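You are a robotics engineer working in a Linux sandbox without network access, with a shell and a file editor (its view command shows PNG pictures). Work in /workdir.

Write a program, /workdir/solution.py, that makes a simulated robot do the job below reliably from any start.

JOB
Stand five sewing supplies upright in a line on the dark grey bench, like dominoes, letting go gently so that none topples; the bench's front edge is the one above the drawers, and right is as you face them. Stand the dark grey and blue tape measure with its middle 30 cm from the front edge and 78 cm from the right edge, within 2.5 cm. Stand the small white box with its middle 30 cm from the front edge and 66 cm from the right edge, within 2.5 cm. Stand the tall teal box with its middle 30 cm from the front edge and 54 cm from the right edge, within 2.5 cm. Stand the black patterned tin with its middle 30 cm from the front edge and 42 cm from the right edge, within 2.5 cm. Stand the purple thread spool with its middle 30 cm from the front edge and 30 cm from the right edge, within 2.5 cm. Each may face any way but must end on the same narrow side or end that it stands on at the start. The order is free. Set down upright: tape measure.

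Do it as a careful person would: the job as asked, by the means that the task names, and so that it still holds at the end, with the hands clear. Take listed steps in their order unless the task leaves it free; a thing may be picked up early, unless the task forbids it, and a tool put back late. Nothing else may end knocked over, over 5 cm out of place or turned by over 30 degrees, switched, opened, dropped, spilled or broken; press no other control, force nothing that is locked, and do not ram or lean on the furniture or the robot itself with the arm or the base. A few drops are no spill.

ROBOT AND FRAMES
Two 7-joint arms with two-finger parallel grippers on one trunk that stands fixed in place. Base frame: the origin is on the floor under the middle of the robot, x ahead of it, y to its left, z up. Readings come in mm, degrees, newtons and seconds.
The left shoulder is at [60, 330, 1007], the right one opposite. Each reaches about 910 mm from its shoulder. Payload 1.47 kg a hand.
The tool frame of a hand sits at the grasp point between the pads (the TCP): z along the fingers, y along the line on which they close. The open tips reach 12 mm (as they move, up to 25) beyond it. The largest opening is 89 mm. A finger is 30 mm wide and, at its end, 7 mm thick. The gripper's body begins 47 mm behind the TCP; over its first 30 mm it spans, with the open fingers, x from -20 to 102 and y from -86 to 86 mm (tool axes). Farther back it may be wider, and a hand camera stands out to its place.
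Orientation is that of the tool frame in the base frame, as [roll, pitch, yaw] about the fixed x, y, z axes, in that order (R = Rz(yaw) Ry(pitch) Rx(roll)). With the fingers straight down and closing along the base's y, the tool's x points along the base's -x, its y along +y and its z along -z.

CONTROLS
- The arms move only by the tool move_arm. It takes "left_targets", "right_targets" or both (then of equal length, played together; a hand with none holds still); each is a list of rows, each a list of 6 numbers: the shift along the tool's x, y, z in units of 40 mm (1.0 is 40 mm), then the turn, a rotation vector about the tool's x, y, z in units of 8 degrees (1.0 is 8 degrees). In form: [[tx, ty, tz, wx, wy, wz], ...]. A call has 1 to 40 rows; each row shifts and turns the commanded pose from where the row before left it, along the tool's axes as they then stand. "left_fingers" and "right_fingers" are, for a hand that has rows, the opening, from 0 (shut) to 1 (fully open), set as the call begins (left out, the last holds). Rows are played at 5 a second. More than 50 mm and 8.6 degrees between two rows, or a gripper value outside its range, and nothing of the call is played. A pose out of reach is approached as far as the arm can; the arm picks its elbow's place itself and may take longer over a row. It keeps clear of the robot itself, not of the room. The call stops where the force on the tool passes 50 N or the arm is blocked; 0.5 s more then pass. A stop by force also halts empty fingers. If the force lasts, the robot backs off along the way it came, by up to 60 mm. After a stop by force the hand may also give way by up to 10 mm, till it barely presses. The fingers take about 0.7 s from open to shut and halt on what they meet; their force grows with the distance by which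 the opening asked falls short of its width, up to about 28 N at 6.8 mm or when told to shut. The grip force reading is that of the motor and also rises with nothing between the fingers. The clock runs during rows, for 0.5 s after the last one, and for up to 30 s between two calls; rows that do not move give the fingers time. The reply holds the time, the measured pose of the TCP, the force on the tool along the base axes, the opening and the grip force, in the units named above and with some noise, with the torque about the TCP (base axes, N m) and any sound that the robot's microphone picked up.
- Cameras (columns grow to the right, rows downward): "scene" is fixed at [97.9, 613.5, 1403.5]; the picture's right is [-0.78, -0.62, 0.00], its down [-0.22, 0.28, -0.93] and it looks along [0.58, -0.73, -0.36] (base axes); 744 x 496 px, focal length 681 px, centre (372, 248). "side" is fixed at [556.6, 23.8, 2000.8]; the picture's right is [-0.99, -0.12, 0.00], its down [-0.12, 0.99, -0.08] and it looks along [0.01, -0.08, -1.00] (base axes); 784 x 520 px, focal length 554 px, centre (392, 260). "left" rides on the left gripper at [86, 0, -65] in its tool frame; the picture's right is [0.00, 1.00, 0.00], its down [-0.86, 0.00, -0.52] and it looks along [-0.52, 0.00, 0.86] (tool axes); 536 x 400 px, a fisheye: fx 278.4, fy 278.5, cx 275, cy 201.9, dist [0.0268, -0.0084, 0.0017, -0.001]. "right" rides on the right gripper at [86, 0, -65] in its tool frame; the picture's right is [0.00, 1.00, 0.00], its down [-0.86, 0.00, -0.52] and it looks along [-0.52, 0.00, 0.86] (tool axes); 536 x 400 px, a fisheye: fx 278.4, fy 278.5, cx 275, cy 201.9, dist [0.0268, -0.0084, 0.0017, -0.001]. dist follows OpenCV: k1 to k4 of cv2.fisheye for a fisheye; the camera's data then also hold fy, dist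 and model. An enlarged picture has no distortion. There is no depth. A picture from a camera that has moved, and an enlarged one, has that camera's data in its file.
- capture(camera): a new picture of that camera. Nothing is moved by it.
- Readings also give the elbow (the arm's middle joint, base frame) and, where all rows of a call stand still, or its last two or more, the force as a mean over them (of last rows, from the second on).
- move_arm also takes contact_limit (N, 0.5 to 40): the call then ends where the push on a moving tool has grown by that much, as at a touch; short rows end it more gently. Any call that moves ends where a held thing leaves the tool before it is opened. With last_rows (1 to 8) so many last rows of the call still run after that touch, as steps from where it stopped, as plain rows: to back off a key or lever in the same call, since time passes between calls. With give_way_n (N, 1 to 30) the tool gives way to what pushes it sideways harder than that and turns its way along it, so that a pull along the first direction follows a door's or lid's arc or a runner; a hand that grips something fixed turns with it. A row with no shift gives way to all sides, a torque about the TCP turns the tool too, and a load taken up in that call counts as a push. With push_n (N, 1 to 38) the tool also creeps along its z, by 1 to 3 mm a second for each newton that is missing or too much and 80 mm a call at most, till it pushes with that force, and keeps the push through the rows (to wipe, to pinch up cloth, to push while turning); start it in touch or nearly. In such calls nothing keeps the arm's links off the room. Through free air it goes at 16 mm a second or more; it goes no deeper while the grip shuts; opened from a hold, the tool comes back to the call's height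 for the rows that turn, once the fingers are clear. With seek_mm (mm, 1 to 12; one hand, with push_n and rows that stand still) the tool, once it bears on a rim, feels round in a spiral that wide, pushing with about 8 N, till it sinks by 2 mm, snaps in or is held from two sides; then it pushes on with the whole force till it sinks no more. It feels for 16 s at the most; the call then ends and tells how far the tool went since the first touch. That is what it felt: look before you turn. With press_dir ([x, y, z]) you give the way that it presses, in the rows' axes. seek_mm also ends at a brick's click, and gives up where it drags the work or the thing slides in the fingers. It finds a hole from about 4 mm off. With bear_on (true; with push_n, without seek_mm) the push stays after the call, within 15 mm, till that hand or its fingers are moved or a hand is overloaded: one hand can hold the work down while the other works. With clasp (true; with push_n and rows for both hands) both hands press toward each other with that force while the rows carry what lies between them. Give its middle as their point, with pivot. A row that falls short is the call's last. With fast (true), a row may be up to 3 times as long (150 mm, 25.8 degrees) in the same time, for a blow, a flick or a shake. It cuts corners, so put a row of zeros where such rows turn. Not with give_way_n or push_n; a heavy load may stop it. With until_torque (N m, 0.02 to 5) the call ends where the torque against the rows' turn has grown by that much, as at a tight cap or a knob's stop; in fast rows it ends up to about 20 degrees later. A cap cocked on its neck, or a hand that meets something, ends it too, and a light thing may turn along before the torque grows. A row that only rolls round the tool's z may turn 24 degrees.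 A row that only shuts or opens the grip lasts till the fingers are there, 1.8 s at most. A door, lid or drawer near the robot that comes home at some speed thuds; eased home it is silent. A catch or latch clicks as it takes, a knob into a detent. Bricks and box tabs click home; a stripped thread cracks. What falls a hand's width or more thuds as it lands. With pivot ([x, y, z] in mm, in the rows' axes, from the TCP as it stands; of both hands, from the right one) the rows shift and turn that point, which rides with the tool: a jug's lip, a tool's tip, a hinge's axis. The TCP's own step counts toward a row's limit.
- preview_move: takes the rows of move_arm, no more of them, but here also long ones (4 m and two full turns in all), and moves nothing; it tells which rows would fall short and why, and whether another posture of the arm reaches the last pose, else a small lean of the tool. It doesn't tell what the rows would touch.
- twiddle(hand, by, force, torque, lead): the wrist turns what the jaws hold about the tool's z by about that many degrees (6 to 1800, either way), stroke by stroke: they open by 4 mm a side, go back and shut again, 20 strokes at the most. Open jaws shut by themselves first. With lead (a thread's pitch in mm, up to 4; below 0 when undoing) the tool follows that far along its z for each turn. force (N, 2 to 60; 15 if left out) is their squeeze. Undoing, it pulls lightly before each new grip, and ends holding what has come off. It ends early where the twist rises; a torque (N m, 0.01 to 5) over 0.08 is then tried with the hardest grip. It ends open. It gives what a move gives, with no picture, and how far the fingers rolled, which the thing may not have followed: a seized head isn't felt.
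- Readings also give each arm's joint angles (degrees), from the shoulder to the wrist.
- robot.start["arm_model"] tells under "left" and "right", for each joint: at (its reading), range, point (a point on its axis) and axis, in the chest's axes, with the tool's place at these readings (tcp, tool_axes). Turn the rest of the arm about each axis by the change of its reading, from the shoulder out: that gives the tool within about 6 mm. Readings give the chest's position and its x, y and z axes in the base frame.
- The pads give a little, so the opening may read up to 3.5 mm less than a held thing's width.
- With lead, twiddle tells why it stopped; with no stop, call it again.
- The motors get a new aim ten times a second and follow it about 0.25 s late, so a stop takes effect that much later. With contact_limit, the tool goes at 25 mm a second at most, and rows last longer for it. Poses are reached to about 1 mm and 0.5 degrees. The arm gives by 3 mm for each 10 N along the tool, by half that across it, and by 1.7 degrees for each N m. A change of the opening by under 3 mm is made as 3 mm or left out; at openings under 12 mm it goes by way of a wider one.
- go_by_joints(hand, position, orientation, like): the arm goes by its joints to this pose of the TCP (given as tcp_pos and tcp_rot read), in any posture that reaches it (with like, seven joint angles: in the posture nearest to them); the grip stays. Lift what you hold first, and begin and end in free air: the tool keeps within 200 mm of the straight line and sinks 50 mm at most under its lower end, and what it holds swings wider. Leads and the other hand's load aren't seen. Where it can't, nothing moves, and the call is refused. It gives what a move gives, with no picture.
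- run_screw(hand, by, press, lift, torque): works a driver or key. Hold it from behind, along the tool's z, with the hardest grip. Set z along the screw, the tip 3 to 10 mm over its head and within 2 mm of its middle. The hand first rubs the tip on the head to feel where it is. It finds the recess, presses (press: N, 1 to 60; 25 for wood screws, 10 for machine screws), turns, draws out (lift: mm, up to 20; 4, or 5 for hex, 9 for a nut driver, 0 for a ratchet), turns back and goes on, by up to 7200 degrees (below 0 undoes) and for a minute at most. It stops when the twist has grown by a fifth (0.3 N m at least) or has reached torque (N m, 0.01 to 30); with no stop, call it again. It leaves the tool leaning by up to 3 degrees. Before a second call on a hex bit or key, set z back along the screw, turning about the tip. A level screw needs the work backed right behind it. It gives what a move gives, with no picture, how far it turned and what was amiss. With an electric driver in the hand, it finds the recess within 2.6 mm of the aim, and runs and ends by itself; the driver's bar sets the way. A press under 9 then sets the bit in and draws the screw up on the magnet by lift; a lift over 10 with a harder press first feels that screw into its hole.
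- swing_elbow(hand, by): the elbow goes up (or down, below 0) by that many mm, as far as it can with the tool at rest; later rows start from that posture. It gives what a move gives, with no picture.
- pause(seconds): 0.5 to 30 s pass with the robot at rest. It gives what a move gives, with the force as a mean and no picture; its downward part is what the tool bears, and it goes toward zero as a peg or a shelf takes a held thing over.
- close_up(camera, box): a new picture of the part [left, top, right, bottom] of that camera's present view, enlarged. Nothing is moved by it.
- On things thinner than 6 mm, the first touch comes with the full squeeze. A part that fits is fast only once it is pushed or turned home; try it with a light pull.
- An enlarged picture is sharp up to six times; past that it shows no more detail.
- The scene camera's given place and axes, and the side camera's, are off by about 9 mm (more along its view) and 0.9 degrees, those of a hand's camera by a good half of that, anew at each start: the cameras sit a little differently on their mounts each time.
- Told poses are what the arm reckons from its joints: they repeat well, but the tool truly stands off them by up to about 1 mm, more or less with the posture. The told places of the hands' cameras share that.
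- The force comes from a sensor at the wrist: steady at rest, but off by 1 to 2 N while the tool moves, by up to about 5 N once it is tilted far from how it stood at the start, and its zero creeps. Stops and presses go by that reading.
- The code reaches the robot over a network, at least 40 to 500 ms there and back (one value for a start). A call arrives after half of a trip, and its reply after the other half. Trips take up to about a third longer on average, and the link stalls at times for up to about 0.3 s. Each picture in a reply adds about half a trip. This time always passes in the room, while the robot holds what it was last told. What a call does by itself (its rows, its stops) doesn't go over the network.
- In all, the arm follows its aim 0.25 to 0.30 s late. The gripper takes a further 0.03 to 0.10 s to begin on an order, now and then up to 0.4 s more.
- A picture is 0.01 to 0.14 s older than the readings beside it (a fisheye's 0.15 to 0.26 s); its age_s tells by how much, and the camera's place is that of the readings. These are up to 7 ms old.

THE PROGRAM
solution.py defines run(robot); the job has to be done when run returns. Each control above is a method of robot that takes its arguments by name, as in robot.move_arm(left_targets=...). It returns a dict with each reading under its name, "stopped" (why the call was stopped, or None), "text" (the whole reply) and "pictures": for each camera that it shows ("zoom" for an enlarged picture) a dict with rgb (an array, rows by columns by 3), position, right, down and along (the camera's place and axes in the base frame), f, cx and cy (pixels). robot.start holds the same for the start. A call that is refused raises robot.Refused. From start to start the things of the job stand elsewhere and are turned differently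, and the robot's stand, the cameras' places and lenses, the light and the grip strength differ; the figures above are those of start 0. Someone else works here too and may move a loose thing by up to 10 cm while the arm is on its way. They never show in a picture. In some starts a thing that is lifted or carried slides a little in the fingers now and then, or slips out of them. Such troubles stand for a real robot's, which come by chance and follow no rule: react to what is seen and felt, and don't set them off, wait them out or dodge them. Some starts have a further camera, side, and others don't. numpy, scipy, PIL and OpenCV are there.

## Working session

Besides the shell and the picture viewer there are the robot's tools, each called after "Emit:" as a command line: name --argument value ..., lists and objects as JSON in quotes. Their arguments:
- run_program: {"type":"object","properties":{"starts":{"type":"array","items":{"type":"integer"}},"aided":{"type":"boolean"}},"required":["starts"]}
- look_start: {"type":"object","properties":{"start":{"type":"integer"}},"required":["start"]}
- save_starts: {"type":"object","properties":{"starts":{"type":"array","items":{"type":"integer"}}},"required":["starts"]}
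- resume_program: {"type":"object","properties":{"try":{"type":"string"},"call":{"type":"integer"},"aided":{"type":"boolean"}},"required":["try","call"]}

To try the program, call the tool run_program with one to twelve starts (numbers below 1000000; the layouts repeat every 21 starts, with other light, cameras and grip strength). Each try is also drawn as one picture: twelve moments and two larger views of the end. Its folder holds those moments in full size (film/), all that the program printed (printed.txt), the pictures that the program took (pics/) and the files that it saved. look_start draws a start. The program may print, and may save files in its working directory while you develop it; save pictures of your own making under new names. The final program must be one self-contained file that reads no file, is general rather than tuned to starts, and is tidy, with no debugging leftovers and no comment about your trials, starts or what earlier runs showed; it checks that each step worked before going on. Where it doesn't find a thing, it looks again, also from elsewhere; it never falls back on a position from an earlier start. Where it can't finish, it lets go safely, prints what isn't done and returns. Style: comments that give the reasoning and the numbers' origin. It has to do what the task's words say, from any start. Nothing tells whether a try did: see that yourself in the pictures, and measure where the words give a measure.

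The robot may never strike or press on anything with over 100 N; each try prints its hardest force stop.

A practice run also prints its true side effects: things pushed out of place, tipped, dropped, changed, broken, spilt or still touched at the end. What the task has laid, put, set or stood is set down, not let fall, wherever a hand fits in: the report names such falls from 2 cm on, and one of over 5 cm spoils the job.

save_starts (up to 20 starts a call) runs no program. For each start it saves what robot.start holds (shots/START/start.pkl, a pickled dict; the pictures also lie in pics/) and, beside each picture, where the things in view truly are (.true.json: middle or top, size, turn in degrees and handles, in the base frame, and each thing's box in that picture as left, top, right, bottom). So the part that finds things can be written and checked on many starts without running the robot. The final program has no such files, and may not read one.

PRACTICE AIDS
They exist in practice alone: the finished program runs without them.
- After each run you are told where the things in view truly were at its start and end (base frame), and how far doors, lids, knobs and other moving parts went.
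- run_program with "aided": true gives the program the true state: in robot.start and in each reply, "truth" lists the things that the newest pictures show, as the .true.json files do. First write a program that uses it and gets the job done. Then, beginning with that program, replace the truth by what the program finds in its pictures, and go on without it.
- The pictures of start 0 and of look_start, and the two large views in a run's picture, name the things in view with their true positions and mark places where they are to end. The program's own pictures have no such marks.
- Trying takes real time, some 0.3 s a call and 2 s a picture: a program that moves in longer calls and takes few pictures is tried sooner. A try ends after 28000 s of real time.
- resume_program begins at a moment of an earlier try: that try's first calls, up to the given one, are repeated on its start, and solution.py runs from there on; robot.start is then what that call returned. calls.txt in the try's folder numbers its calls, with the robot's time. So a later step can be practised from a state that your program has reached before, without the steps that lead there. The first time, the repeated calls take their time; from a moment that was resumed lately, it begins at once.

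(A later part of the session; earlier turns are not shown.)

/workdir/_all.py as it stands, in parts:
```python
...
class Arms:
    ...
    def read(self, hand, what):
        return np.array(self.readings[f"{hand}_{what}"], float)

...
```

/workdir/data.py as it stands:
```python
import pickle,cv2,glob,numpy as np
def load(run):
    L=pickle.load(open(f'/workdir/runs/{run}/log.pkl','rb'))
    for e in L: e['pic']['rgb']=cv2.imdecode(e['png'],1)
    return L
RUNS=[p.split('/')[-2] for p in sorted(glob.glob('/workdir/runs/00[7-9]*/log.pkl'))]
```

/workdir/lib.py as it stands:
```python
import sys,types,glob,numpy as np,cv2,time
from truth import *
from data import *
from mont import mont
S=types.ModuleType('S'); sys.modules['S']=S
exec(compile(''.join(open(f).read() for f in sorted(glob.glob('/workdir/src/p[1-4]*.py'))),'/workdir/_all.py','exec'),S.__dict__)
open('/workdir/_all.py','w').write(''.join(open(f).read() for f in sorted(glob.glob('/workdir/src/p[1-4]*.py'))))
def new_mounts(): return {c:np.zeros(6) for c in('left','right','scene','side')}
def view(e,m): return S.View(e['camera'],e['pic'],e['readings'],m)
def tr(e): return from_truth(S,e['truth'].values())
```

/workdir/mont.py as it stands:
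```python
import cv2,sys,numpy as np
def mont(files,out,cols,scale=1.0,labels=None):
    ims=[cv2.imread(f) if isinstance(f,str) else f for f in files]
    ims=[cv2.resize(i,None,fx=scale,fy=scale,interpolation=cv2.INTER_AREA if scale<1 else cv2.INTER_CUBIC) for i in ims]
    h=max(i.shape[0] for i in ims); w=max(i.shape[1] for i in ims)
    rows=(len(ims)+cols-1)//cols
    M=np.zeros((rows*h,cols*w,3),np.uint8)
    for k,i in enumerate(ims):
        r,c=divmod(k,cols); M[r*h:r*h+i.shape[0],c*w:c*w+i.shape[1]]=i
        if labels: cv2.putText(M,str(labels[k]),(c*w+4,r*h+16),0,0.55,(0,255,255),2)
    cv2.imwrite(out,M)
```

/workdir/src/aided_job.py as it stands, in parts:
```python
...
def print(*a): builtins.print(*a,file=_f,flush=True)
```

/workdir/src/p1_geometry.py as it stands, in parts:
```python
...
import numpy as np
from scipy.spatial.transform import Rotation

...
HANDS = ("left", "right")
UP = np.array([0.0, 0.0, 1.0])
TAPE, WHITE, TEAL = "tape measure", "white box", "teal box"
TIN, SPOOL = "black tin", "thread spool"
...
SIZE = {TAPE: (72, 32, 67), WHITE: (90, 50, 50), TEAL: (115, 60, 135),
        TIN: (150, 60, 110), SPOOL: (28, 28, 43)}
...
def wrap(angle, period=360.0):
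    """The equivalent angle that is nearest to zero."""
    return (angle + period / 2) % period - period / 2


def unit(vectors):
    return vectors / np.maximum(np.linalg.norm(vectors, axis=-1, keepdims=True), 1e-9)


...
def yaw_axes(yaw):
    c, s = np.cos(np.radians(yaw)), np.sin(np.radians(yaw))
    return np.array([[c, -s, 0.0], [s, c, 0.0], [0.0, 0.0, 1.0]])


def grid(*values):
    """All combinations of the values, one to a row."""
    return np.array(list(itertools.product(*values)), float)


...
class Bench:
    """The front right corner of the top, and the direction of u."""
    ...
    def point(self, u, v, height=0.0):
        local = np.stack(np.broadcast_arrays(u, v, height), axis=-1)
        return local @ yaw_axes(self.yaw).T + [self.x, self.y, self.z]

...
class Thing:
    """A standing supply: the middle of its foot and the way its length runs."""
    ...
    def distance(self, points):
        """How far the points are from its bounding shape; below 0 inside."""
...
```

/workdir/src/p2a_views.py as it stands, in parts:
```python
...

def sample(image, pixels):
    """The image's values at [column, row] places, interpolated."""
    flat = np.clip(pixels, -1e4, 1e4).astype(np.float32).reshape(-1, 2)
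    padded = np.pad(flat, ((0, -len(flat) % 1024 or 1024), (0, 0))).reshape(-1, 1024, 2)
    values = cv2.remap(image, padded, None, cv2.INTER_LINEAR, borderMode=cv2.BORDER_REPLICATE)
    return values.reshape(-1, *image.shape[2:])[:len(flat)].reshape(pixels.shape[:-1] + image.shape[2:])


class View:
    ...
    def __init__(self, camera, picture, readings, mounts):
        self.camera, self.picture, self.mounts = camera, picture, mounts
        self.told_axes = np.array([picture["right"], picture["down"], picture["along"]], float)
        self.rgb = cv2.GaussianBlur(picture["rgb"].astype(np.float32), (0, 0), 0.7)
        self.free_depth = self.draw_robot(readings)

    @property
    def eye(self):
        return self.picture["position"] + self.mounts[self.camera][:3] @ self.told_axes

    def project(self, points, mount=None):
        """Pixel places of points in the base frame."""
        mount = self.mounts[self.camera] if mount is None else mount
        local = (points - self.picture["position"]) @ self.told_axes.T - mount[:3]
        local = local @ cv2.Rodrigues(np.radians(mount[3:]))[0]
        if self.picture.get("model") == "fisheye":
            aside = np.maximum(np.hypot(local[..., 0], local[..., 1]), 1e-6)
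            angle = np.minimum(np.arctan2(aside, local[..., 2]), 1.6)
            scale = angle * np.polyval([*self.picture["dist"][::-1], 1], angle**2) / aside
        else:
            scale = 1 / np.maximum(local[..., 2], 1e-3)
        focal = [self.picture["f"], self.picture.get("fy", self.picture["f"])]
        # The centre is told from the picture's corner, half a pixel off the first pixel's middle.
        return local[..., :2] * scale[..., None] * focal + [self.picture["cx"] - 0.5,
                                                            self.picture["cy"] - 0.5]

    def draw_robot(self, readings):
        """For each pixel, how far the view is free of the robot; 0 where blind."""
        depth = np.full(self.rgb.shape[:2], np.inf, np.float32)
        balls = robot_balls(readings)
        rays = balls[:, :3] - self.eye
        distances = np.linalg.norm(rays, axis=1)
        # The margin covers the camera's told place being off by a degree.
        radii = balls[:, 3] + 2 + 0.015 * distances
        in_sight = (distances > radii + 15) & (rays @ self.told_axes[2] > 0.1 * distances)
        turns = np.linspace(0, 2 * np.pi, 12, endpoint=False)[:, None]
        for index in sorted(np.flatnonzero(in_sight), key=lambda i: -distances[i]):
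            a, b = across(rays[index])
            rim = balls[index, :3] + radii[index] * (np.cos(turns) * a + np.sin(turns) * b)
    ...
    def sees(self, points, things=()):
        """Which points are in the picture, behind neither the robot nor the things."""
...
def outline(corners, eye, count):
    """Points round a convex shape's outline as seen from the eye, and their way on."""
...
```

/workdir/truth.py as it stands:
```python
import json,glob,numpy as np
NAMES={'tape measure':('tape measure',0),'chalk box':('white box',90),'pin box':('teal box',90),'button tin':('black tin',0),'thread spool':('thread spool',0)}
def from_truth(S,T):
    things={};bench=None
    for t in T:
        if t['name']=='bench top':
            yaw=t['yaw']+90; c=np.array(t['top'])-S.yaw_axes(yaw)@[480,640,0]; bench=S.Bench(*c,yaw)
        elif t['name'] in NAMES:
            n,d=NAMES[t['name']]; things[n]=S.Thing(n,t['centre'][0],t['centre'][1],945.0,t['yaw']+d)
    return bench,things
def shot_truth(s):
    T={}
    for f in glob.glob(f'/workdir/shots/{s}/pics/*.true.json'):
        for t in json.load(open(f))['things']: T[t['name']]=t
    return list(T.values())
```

View /workdir/viz/a.png

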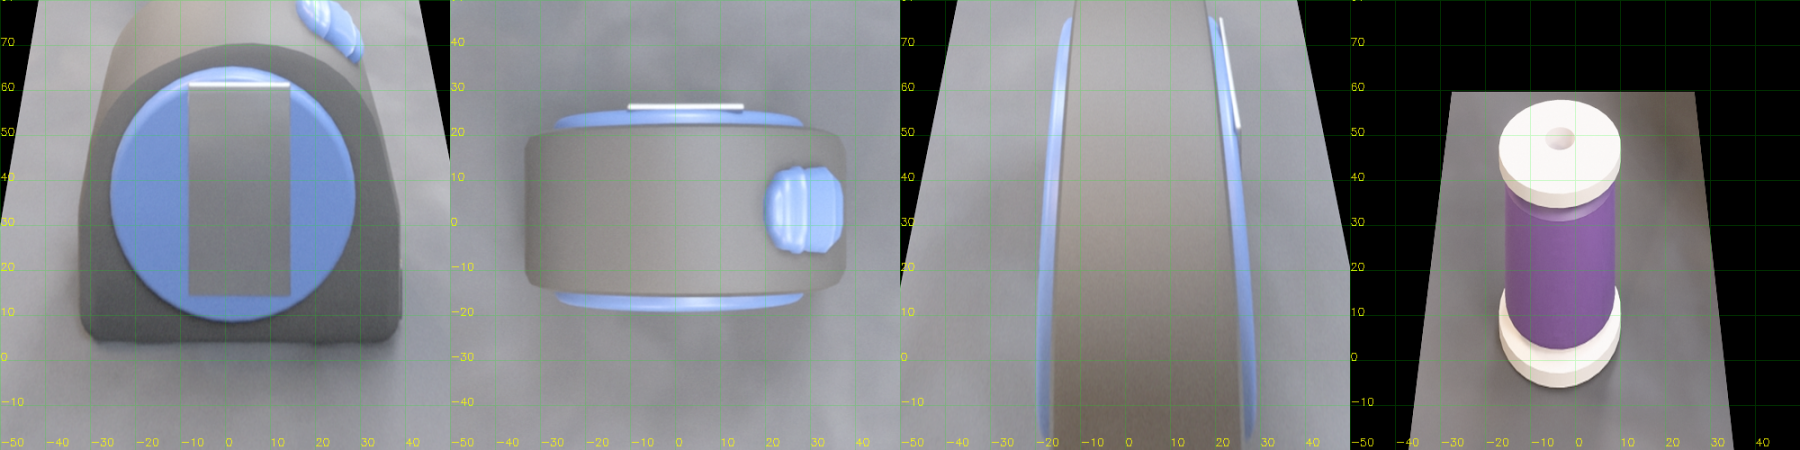

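```bash
cd /workdir
python3 - <<'E'
s=open('/workdir/src/p2a_views.py').read()
s=s.replace('''        self.free_depth = self.draw_robot(readings)

''','''        self.free_depth = self.draw_robot(readings)
        self.balance()

    def balance(self, bench_points=None):
        """Sort the pixels into colours, each with a share from 0 to 1.

        Light and cameras vary, so all is judged against the bench's own grey,
        in logarithms of ratios. The limits lie between the things' colours:
        green over red is about 1.0 for teal, 0.2 for blue and -0.4 for purple;
        blue over green 0.1, 0.4 and 0.6, and -0.2 for the floor; white is
        brighter by 1.0.
        """
        logs = np.log(self.rgb + 6)
        grey = np.median(logs[::8, ::8]) * np.ones(3)
        if bench_points is not None:
            seen = sample(logs, self.project(bench_points[self.sees(bench_points)]))
            seen = seen[np.ptp(seen, axis=1) < 0.35]
            if len(seen) >= 30:
                grey = np.median(seen, axis=0)
        self.tone = (logs - grey).astype(np.float32)
        red, green, blue = cv2.split(self.tone)
        light, greenish, bluish = (red + green + blue) / 3, green - red, blue - green
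        teal = ramp(greenish, 0.25, 0.55) * ramp(bluish, 0.35, 0.22)
        white = (ramp(light, 0.3, 0.6) * ramp(np.abs(greenish), 0.25, 0.15)
                 * ramp(np.abs(bluish + 0.04), 0.2, 0.12))
        purple = ramp(bluish, 0.15, 0.35) * ramp(greenish, -0.05, -0.18)
        self.colour = {
            "teal": teal, "white": white, "purple": purple, "spool": np.maximum(white, purple),
            "blue": ramp(bluish, 0.14, 0.28) * ramp(greenish, -0.08, 0.04) * (1 - teal),
            "dark": ramp(light, 0.9, 0.6) * ramp(bluish, -0.2, -0.12) * (1 - teal),
            "bench": (ramp(bluish, -0.15, -0.07) * ramp(np.abs(greenish), 0.14, 0.07)
                      * ramp(np.abs(light + 0.05), 0.6, 0.35))}

''')
s=s.replace('''def sample(image, pixels):''','''def ramp(values, zero, one):
    return np.clip((values - zero) / (one - zero), 0, 1)


def sample(image, pixels):''')
open('/workdir/src/p2a_views.py','w').write(s)
E
cat > src/p2b_vision.py <<'E'
# ------------------------------------------------- fitting shapes to pictures

def rounded_box(name, radius):
    """Corner points of the thing's box with its edges rounded."""
    size = np.array(SIZE[name], float)
    bulge = radius * unit(grid([0, 1, 2], [0, 1, 2], [0, 1, 2])[1:])
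    signs = grid([-1, 1], [-1, 1], [-1, 1])[:, None]
    return (signs * (size / 2 - radius + bulge)).reshape(-1, 3) + UP * size[2] / 2


def circles(*layers):
    """Points on level circles, each given as (radius, height)."""
    turns = np.linspace(0, 2 * np.pi, 24, endpoint=False)
    return np.vstack([np.column_stack([radius * np.cos(turns), radius * np.sin(turns),
                                       np.full(len(turns), height)]) for radius, height in layers])


TAPE_PROFILE = [(36, 0), (35.5, 25), (34, 37), (31, 49), (26, 57), (18, 63), (9, 66), (0, 67)]
TAPE_CASE = np.array([(end * x, side * 15.5, z) for x, z in TAPE_PROFILE
                      for end in (-1, 1) for side in (-1, 1)], float)
TAPE_DISC = circles((27, 16), (25, 19))[:, [0, 2, 1]] + 33 * UP

# How each thing looks, as convex parts: (colour, corner points about its foot,
# side). A part with a side of 1 or -1 shows only from that flank.
PARTS = {
    TEAL: [("teal", rounded_box(TEAL, 2.5), 0)],
    WHITE: [("white", rounded_box(WHITE, 1.5), 0)],
    SPOOL: [("white", circles((13.7, 39), (13.7, 43)), 0),
            ("spool", circles((13.5, 0), (13.5, 43)), 0)],
    TAPE: [("dark", TAPE_CASE, 0), ("blue", TAPE_DISC, 1), ("blue", TAPE_DISC * [1, -1, 1], -1)],
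    TIN: [("dark", rounded_box(TIN, 9.0), 0)],
}

# How far each camera's told place and axes may be off (mm, degrees), by the
# data sheet; the picture's right, its down and along the view.
FIXED_MOUNT_SPREAD = np.array([6, 6, 10, 0.7, 0.7, 0.7])
HAND_MOUNT_SPREAD = 0.55 * FIXED_MOUNT_SPREAD


def placed(model, local):
    return local @ yaw_axes(model.yaw).T + [model.x, model.y, model.z]


def model_edges(model, view):
    """(colour, points, way on, way in) of the model's outlines, about its origin."""
    eye = (view.eye - [model.x, model.y, model.z]) @ yaw_axes(model.yaw)
    if isinstance(model, Bench):
        # An edge is the top's outline only to a camera that is over the top.
        for axis, length in ((0, 1000), (1, 550)):
            if eye[axis] > 10:
                inward, onward = np.eye(3)[axis], np.eye(3)[1 - axis]
                points = np.arange(15, length, 12)[:, None] * onward
                yield "bench", points, onward, inward
        return
    for colour, corners, side in PARTS[model.name]:
        if side == 0 or side * eye[1] > -8:
            points, onward = outline(corners, eye, 48 if np.ptp(corners) > 80 else 24)
            yield colour, points, onward, corners.mean(axis=0) - points


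@dataclass
class Edges:
    """Points of one outline in one view, and the picture's edges found for them."""
    view: View
    local: np.ndarray
    normals: np.ndarray
    found: np.ndarray
    strength: np.ndarray
    mm_per_pixel: np.ndarray
    share_seen: float


def find_edges(model, view, others, reach):
    """Search up to reach mm across each outline for the part's edge."""
    for colour, local, onward, inward in model_edges(model, view):
        points = placed(model, local)
        pixels, on, inner = view.project(np.stack(
            [points, placed(model, local + onward), placed(model, local + 0.02 * inward)]))
        seen = view.sees(points, others)
        if seen.sum() < 4:
            continue
        along = unit(on - pixels)[seen]
        normals = along[:, ::-1] * [1, -1]
        normals *= np.sign(np.sum(normals * (pixels - inner)[seen], axis=1, keepdims=True))
        scale = np.linalg.norm(points[seen] - view.eye, axis=1) / view.picture["f"]
        span = np.maximum(reach / scale, 1.5)
        steps = np.arange(-int(span.max()) - 3, int(span.max()) + 4)
        line = pixels[seen, None] + steps[:, None] * normals[:, None]
        # Three lines side by side even out the grain.
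        tone = sample(view.tone, line + np.array([-2, 0, 2])[:, None, None, None] * along[:, None])
        tone = tone.mean(axis=0)
        if colour != "dark":
            # A blurred edge is steepest in its middle only on a plain scale.
            tone = np.exp(tone)
        change = np.linalg.norm(tone[:, 3:-1] - tone[:, 1:-3], axis=2)
        share = sample(view.colour[colour], line)
        inside, outside = np.maximum(share[:, :-4], share[:, 1:-3]), share[:, 4:]
        gate = inside if colour == "dark" else inside * (1 - outside)
        # 0.3 is a plain edge; the bench's mottling stays under 0.06.
        strength = ramp(change, 0.05, 0.3) * gate
        offsets = steps[2:-2]
        merit = (strength * (1 + 0.1 * np.minimum(change, 2))
                 * np.maximum(1 - 0.5 * (offsets / span[:, None]) ** 2, 0)
                 * (np.abs(offsets) <= span[:, None] + 0.5))
        rows, best = np.arange(len(merit)), np.clip(merit.argmax(axis=1), 1, len(offsets) - 2)
        before, at, after = (change[rows, best + k] for k in (-1, 0, 1))
        peak = np.clip((after - before) / np.maximum(2 * (2 * at - before - after), 1e-3), -1, 1)
        found = pixels[seen] + (offsets[best] + peak)[:, None] * normals
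        yield Edges(view, local[seen], normals, found,
                    strength[rows, best] * view.sees(points[seen], ()), scale, seen.mean())


def fit(models, views, reaches, obstacles=(), free_level=False, free_mounts=(), hold=False):
    """Move the models till their outlines lie on the pictures' edges.

    Each round searches less far. On request the height of the bench, which
    all models share, and the mounts of some cameras are fitted as well, or,
    with hold, the mounts alone.
    """
    models, cameras = list(models), list(free_mounts)
    level = 3 * len(models)
    for reach in reaches:
        # A weak pull to the present pose settles what no edge tells.
        hessian = np.diag(np.r_[np.full(level, 1e6 if hold else 0.02),
                                0.002 if free_level else 1e6, np.zeros(6 * len(cameras))])
        gradient = np.zeros(len(hessian))
        for k, camera in enumerate(cameras):
            slots = level + 1 + 6 * k + np.arange(6)
            stiffness = (HAND_MOUNT_SPREAD if camera in HANDS else FIXED_MOUNT_SPREAD) ** -2.0
            hessian[slots, slots] += stiffness
            gradient[slots] += stiffness * views[0].mounts[camera]
        for (k, model), view in itertools.product(enumerate(models), views):
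            others = [other for other in (*models, *obstacles)
                      if isinstance(other, Thing) and other is not model]
            for edges in find_edges(model, view, others, reach):
                points = placed(model, edges.local)
                spin = np.cross(UP, points - [model.x, model.y, model.z]) * np.radians(1)
                pixels = list(view.project(np.stack(
                    [points, points + [1, 0, 0], points + [0, 1, 0], points + spin, points + UP])))
                slots = [3 * k, 3 * k + 1, 3 * k + 2, level]
                if view.camera in cameras:
                    pixels += [view.project(points, view.mounts[view.camera] + step)
                               for step in np.eye(6)]
                    slots += list(level + 1 + 6 * cameras.index(view.camera) + np.arange(6))
                misses = np.sum((np.array(pixels) - edges.found) * edges.normals, axis=2)
                miss, slopes = misses[0], misses[1:] - misses[0]
                # Misses far beyond this round's reach are other edges. Points
                # of one outline share their errors, so each counts a fifth.
                tolerance = np.maximum(0.4 * reach / edges.mm_per_pixel, 0.8)
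                weights = 0.2 * edges.strength / (1 + (miss / tolerance) ** 2)
                hessian[np.ix_(slots, slots)] += (slopes * weights) @ slopes.T
                gradient[slots] += slopes @ (weights * miss)
        step = -np.linalg.solve(hessian, gradient)
        models = [replace(model, x=model.x + dx, y=model.y + dy, yaw=model.yaw + turn,
                          z=model.z + step[level])
                  for model, (dx, dy, turn) in zip(models, step[:level].reshape(-1, 3))]
        for k, camera in enumerate(cameras):
            views[0].mounts[camera] = views[0].mounts[camera] + step[level + 1 + 6 * k:][:6]
    return models


def support(model, views, others):
    """The share of the model's outline that lies on edges, and how many outlines show."""
    total = amount = 0.0
    for view in views:
        for edges in find_edges(model, view, others, 1.5):
            # A view from afar, in which the thing is small, tells less.
            weight = edges.share_seen * min(1.2 / np.mean(edges.mm_per_pixel), 1.0)
            total += weight * np.mean(np.minimum(2 * edges.strength, 1))
            amount += weight
    return total / max(amount, 1e-6), amount


# ------------------------------------------------------------------ searching

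# Supplies are looked for within these bounds of u and v, on maps of 2 mm cells.
SEARCH_AREA = np.array([[-20.0, -20.0], [520.0, 960.0]])
CELL = 2.0


def map_points(bench, area, height, cell=CELL):
    """The points (u, v, xyz) of a level map over a part of the bench."""
    u, v = (np.arange(low, high, cell) for low, high in area.T)
    return bench.point(u[:, None], v[None, :], height)


def peaks(scores, count, radius):
    """The cells of the highest scores, at least radius cells apart."""
    scores, cells = scores.copy(), []
    while len(cells) < count and scores.max() > 0:
        row, column = np.unravel_index(scores.argmax(), scores.shape)
        cells.append((row, column))
        cv2.circle(scores, (int(column), int(row)), int(radius), 0, -1)
    return cells


def colour_guesses(name, views, bench, area):
    """Rough poses at which patches of the thing's colour and size gather.

    On a map at the thing's middle height, it lies at the same place from
    every camera, and flat things and far ones do not.
    """
    colour, least, most = {TEAL: ("teal", 1500, 60000), WHITE: ("white", 800, 16000),
                           SPOOL: ("spool", 250, 4000), TAPE: ("blue", 40, 5000)}[name]
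    points = map_points(bench, area, SIZE[name][2] * 0.6)
    votes = np.zeros(points.shape[:2], np.float32)
    for view in views:
        pixels, seen = view.project(points), view.sees(points)
        patch = ((sample(view.colour[colour], pixels) > 0.5) & seen).astype(np.uint8)
        _, labels, stats, _ = cv2.connectedComponentsWithStats(patch)
        sizes = stats[:, cv2.CC_STAT_AREA] * CELL**2
        votes += patch * ((sizes > least) & (sizes < most))[labels]
        if name == SPOOL:
            votes += 2 * sample(view.colour["purple"], pixels) * seen
    votes = cv2.GaussianBlur(votes, (0, 0), SIZE[name][0] / 4 / CELL)
    cells = [cell for cell in peaks(votes, 3, 60 / CELL) if votes[cell] > 0.1 * votes.max()]
    yaws = [0] if name == SPOOL else range(0, 180, 30)
    return [Thing(name, *points[cell][:2], bench.z, bench.yaw + yaw)
            for cell in cells for yaw in yaws]


def tin_guesses(views, bench, area, others):
    """Rough poses at which edges form the rim of the tin's top.

    The tin has the bench's colour. But on a map at its top's height, that rim
    lies at the same place from every camera. Edges are summed by their doubled
    angle, so that light-to-dark and dark-to-light count alike and noise cancels.
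    """
    length, thickness, height = SIZE[TIN]
    points = map_points(bench, area + [[-80], [80]], height - 4)
    rims = np.zeros(points.shape[:2], np.complex64)
    for view in views:
        light = sample(view.tone.mean(axis=2), view.project(points))
        slope = cv2.Sobel(light, -1, 0, 1) / 4 + 1j * cv2.Sobel(light, -1, 1, 0) / 4
        seen = cv2.erode(view.sees(points, others).astype(np.uint8), np.ones((5, 5)))
        rims += seen * ramp(np.abs(slope), 0.03, 0.2) * np.exp(2j * np.angle(slope))
    offsets = CELL * grid(range(-45, 46), range(-45, 46), [0]).reshape(91, 91, 3)
    yaws, scores = np.arange(0, 180, 5), []
    for yaw in yaws:
        over = np.abs(offsets @ yaw_axes(yaw))[..., :2] - [length / 2 - 3, thickness / 2 - 3]
        # The ends are short, but they alone fix its place lengthwise.
        rim = np.exp(-(over.max(axis=2) / 4) ** 2) * np.where(over[..., 0] > over[..., 1], 1.5, -1)
        aligned = (rims * np.exp(-2j * np.radians(yaw))).real.astype(np.float32)
        scores.append(cv2.filter2D(aligned, -1, rim, borderType=cv2.BORDER_CONSTANT))
    margin = int(80 / CELL)
    scores, points = np.array(scores)[:, margin:-margin, margin:-margin], points[margin:, margin:]
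    return [Thing(TIN, *points[cell][:2], bench.z, bench.yaw + yaws[scores[:, *cell].argmax()])
            for cell in peaks(scores.max(axis=0), 6, 14 / CELL)]


def search(name, views, bench, others, area):
    """The pose within the area that the pictures bear out best, or None."""
    guesses = (tin_guesses(views, bench, area, others) if name == TIN
               else colour_guesses(name, views, bench, area))
    best, best_merit = None, 0.0
    for guess in guesses:
        near = best_views(guess, views, others)
        thing, = fit([guess], near, (7, 5, 3) if name == TIN else (24, 18, 12, 8, 5, 3), others)
        share, amount = support(thing, views, others)
        merit = (share - 0.35) * np.sqrt(amount)
        if merit > best_merit and not overlaps(thing, others):
            best, best_merit = thing, merit
    return best and fit([best], views, (4, 3, 2, 2), others)[0]


def best_views(thing, views, others, count=4):
    """The few views that show the most of the thing from nearest."""
    points = placed(thing, grid([-0.5, 0, 0.5], [-0.5, 0.5], [0.1, 1]) * thing.size)
    worth = [view.sees(points, others).mean() * view.picture["f"]
             / np.linalg.norm(view.eye - thing.centre) for view in views]
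    return [views[k] for k in np.argsort(worth)[::-1][:count] if worth[k] > 0]


def overlaps(thing, others):
    """Whether the thing would stand well inside one of the others."""
    spine = placed(thing, grid([-0.3, 0, 0.3], [0], [0.3]) * thing.size)
    return any(other.distance(spine).min() < 0 for other in others)


def find_teal_box(views):
    """The teal box with the height of its foot, before the bench is known."""
    steps = [np.arange(low, high, 20) for low, high in ((100, 1200), (-1000, 1000), (700, 1300))]
    points = np.stack(np.meshgrid(*steps, indexing="ij"), axis=-1).astype(float)
    votes = sum(view.sees(points) * (sample(view.colour["teal"], view.project(points)) - 0.4)
                for view in views)
    centre = points.reshape(-1, 3)[gaussian_filter(votes, 1.3).argmax()]
    near = [view for view in views if view.camera in HANDS]
    boxes = [fit([Thing(TEAL, *centre[:2], centre[2] - SIZE[TEAL][2] / 2, yaw)], near,
                 (45, 35, 25, 18, 12, 8, 6, 5), free_level=True)[0] for yaw in range(0, 180, 30)]
    return max(boxes, key=lambda box: support(box, near, [])[0])


def find_bench(views, box):
    """The bench round the box: where the bench's grey ends in front and to the right.

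    The front edge is the one that the robot stands before, at the drawers.
    """
    cell, area = 6.0, np.array([[-560.0, -1000.0], [400.0, 400.0]])
    points = map_points(Bench(box.x, box.y, box.z, 0), np.array([[-1100, -1100], [1100, 1100]]),
                        0, cell)
    grey, looks = np.zeros((2, *points.shape[:2]), np.float32)
    for view in views:
        seen = view.sees(points, [box])
        grey += seen * (sample(view.colour["bench"], view.project(points)) - 0.5)
        looks += seen
    grey /= looks + 0.5

    def step(strips):
        """The strongest rise over 48 mm to either side, and its index."""
        rise = np.convolve(strips, np.r_[np.ones(8), -np.ones(8)], "valid")
        return rise.max(), rise.argmax() + 7.5

    best, best_score = None, -np.inf
    for yaw in np.arange(-80, 80.1, 1.0):
        frame = Bench(box.x, box.y, box.z, yaw)
        cells = (map_points(frame, area, 0, cell) - points[0, 0])[..., 1::-1] / cell
        turned = sample(grey, cells)
        box_row, box_column = (-area[0] / cell).astype(int)
        front, row = step(turned[:box_row + 4, box_column - 70:].sum(axis=1))
        right, column = step(turned[int(row) + 2:int(row) + 70, :box_column - 10].sum(axis=0))
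        bench = Bench(*frame.point(*(area[0] + cell * np.array([row, column]))), yaw)
        if front + right > best_score and bench.local(np.zeros(3))[0] < 0:
            best, best_score = bench, front + right
    return best


E
sed -i 's/^from scipy.spatial.transform import Rotation/from scipy.ndimage import gaussian_filter\nfrom scipy.spatial.transform import Rotation/' src/p1_geometry.py
cat > t_vis.py <<'E'
from lib import *
def err(t,g): return f"({t.x-g.x:+.1f},{t.y-g.y:+.1f},{t.z-g.z:+.1f},{S.wrap(t.yaw-g.yaw,180) if getattr(t,'name','')!=S.SPOOL else 0:+.1f})"
def survey(L,verbose=True):
    m=new_mounts(); t0=time.time(); b,th=tr(L[12])
    V=[view(e,m) for e in L if e['tag'] in('start','first')]
    box=S.find_teal_box(V); o=f"box {err(box,th[S.TEAL])} {S.support(box,[v for v in V if v.camera in S.HANDS],[])[0]:.2f}"
    pts=S.map_points(S.Bench(box.x,box.y,box.z,0),np.array([[-200,-200],[200,200]]),0,15).reshape(-1,3)
    for v in V: v.balance(pts)
    bench=S.find_bench(V,box); o+=f" bench1 {err(bench,b)}"
    V+=[view(e,m) for e in L if e['tag']=='survey']
    u,v_,_=bench.local(box.foot)
    pts=S.map_points(bench,np.array([[20,v_-450],[420,v_+350]]),0,15).reshape(-1,3)
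    for v in V: v.balance(pts)
    H=[v for v in V if v.camera in S.HANDS]
    bench=S.find_bench(H,box); o+=f" bench2 {err(bench,b)} t={time.time()-t0:.1f}"
    bench,box=S.fit([bench,box],H,(15,10,7,5,4,3,2),free_level=True,free_mounts=S.HANDS)
    o+=f"\n   fit {err(bench,b)} {err(box,th[S.TEAL])} t={time.time()-t0:.1f}"
    things={S.TEAL:box}
    for n in (S.WHITE,S.SPOOL,S.TAPE,S.TIN):
        t=S.search(n,H,bench,list(things.values()),S.SEARCH_AREA)
        if t: things[n]=t
        else: o+=' NONE '+n
    o+=f" t={time.time()-t0:.1f}"
    bench,*ts=S.fit([bench,*things.values()],H,(3,2,2,1.5),free_level=True,free_mounts=S.HANDS); things={t.name:t for t in ts}
    o+=f"\n   bench {err(bench,b)} {S.support(bench,H,ts)[0]:.2f} "+' '.join(f"{n[:3]}{err(t,th[n])} {S.support(t,H,[x for x in ts if x is not t])[0]:.2f}" for n,t in things.items())
    F=[v for v in V if v.camera not in S.HANDS]; cams={v.camera for v in F}
    S.fit([things[n] for n in (S.TEAL,S.WHITE,S.SPOOL)],F,(45,30,20,12,8),obstacles=[things[S.TAPE],things[S.TIN]],free_mounts=cams,hold=True)
    S.fit([bench,*ts],F,(6,4,3,3),free_mounts=cams,hold=True)
    for c in sorted(cams): o+=f"\n   {c} {m[c].round(1)} "+' '.join('%.2f/%.1f'%S.support(t,[v for v in F if v.camera==c],[x for x in ts if x is not t]) for t in ts)
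    o+=f" t={time.time()-t0:.1f}"
    if verbose: print(o)
    return m,bench,things
if __name__=='__main__':
    for r in (sys.argv[1:] or RUNS): print(r,end=' '); survey(load(r))
E
python3 t_vis.py 008_start7 008_start16 007_start1
```

```text
008_start7 box (-2.7,+1.9,+1.4,-0.4) 0.80 bench1 (+4.3,+1.9,+1.4,+0.0) bench2 (+4.3,+1.9,+1.4,+0.0) t=1.6
   fit (+6.6,+1.4,-0.2,+0.1) (+0.3,+0.0,-0.2,-0.0) t=1.7 t=5.4
   bench (+7.1,+1.5,+1.2,+0.1) 0.87 tea(+0.2,-0.1,+1.2,-0.0) 1.00 whi(-0.1,+0.2,+1.2,+0.1) 0.80 thr(+1.3,+0.4,+1.2,+0.0) 0.96 tap(-1.4,-0.0,+1.2,+0.3) 0.90 bla(-0.0,+0.7,+1.2,+0.3) 0.80
   scene [-3.4 -7.8  0.1  0.9  0.6  0.5] 0.82/1.9 0.78/1.1 0.98/2.5 0.97/3.6 0.97/1.1
   side [ 6.2 -4.5 -1.5  0.3 -0.2 -0.5] 1.00/1.7 0.63/1.5 0.98/3.2 0.99/2.1 0.78/1.7 t=6.0
008_start16 box (-0.0,+2.0,+0.9,+5.1) 0.65 bench1 (+12.9,-7.7,+0.9,+1.0) bench2 (+7.3,+0.7,+0.9,+0.0) t=1.6
   fit (+4.5,-2.5,-1.2,+0.0) (-0.6,+0.0,-1.2,-0.3) t=1.8 t=5.3
   bench (+4.3,-2.9,-0.2,+0.1) 0.92 tea(-0.7,-0.1,-0.2,-0.4) 1.00 whi(-0.3,+0.2,-0.2,-0.1) 0.64 thr(-0.7,+0.2,-0.2,+0.0) 0.98 tap(+0.3,-0.1,-0.2,-0.0) 0.89 bla(-1.6,-0.1,-0.2,+0.2) 0.75
   scene [ 8.3 -1.  -1.4 -0.8 -0.3 -0.5] 0.98/1.9 0.46/1.5 0.98/2.9 0.94/4.0 0.97/1.1
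   side [ 6.5 -3.2  0.7  0.4 -0.  -0.1] 1.00/1.8 0.54/1.6 1.00/0.8 0.98/2.3 0.83/1.0 t=5.8
007_start1 box (+2.7,+4.5,-3.5,-0.6) 0.93 bench1 (+1.7,-2.5,-3.5,+0.0) bench2 (+7.7,+3.5,-3.5,+0.0) t=1.4
   fit (+3.8,+0.5,-2.4,-0.1) (+0.2,+0.3,-2.4,+0.2) t=1.5 t=5.4
   bench (+4.1,+0.8,-0.3,-0.1) 0.88 tea(-0.1,+0.2,-0.3,+0.2) 0.99 whi(+0.0,+0.0,-0.3,+0.2) 0.76 thr(-0.9,-0.9,-0.3,+0.0) 0.99 tap(-0.5,+0.2,-0.3,+0.3) 0.93 bla(-0.9,+0.9,-0.3,+0.2) 0.82
   scene [-6.5  3.3 -3.9  1.2 -0.1  0.3] 1.00/1.2 0.58/1.5 0.99/2.1 0.91/3.2 0.99/0.8
   side [-3.6 -0.2 -2.6 -0.3 -0.1 -0.7] 1.00/1.3 0.98/1.3 1.00/2.1 0.97/2.6 0.89/1.2 t=6.0
```

```bash
cd /workdir; ls; ls src runs; wc -l src/*
```

```text
_all.py
data.py
grip.py
lib.py
mont.py
pics
runs
shots
solution.py
src
start0
stats.py
summ.py
t_plan.py
t_vis.py
truth.py
viz
runs:
003_start0
004_start4
005_start4
006_start0
007_start1
007_start9
008_start13
008_start16
008_start17
008_start19
008_start2
008_start4
008_start5
008_start7
009_start5

src:
aided_job.py
p1_geometry.py
p2a_views.py
p2b_vision.py
p3_planning.py
p4_motion.py
   93 src/aided_job.py
  194 src/p1_geometry.py
  162 src/p2a_views.py
  326 src/p2b_vision.py
  242 src/p3_planning.py
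  106 src/p4_motion.py
 1123 total
```

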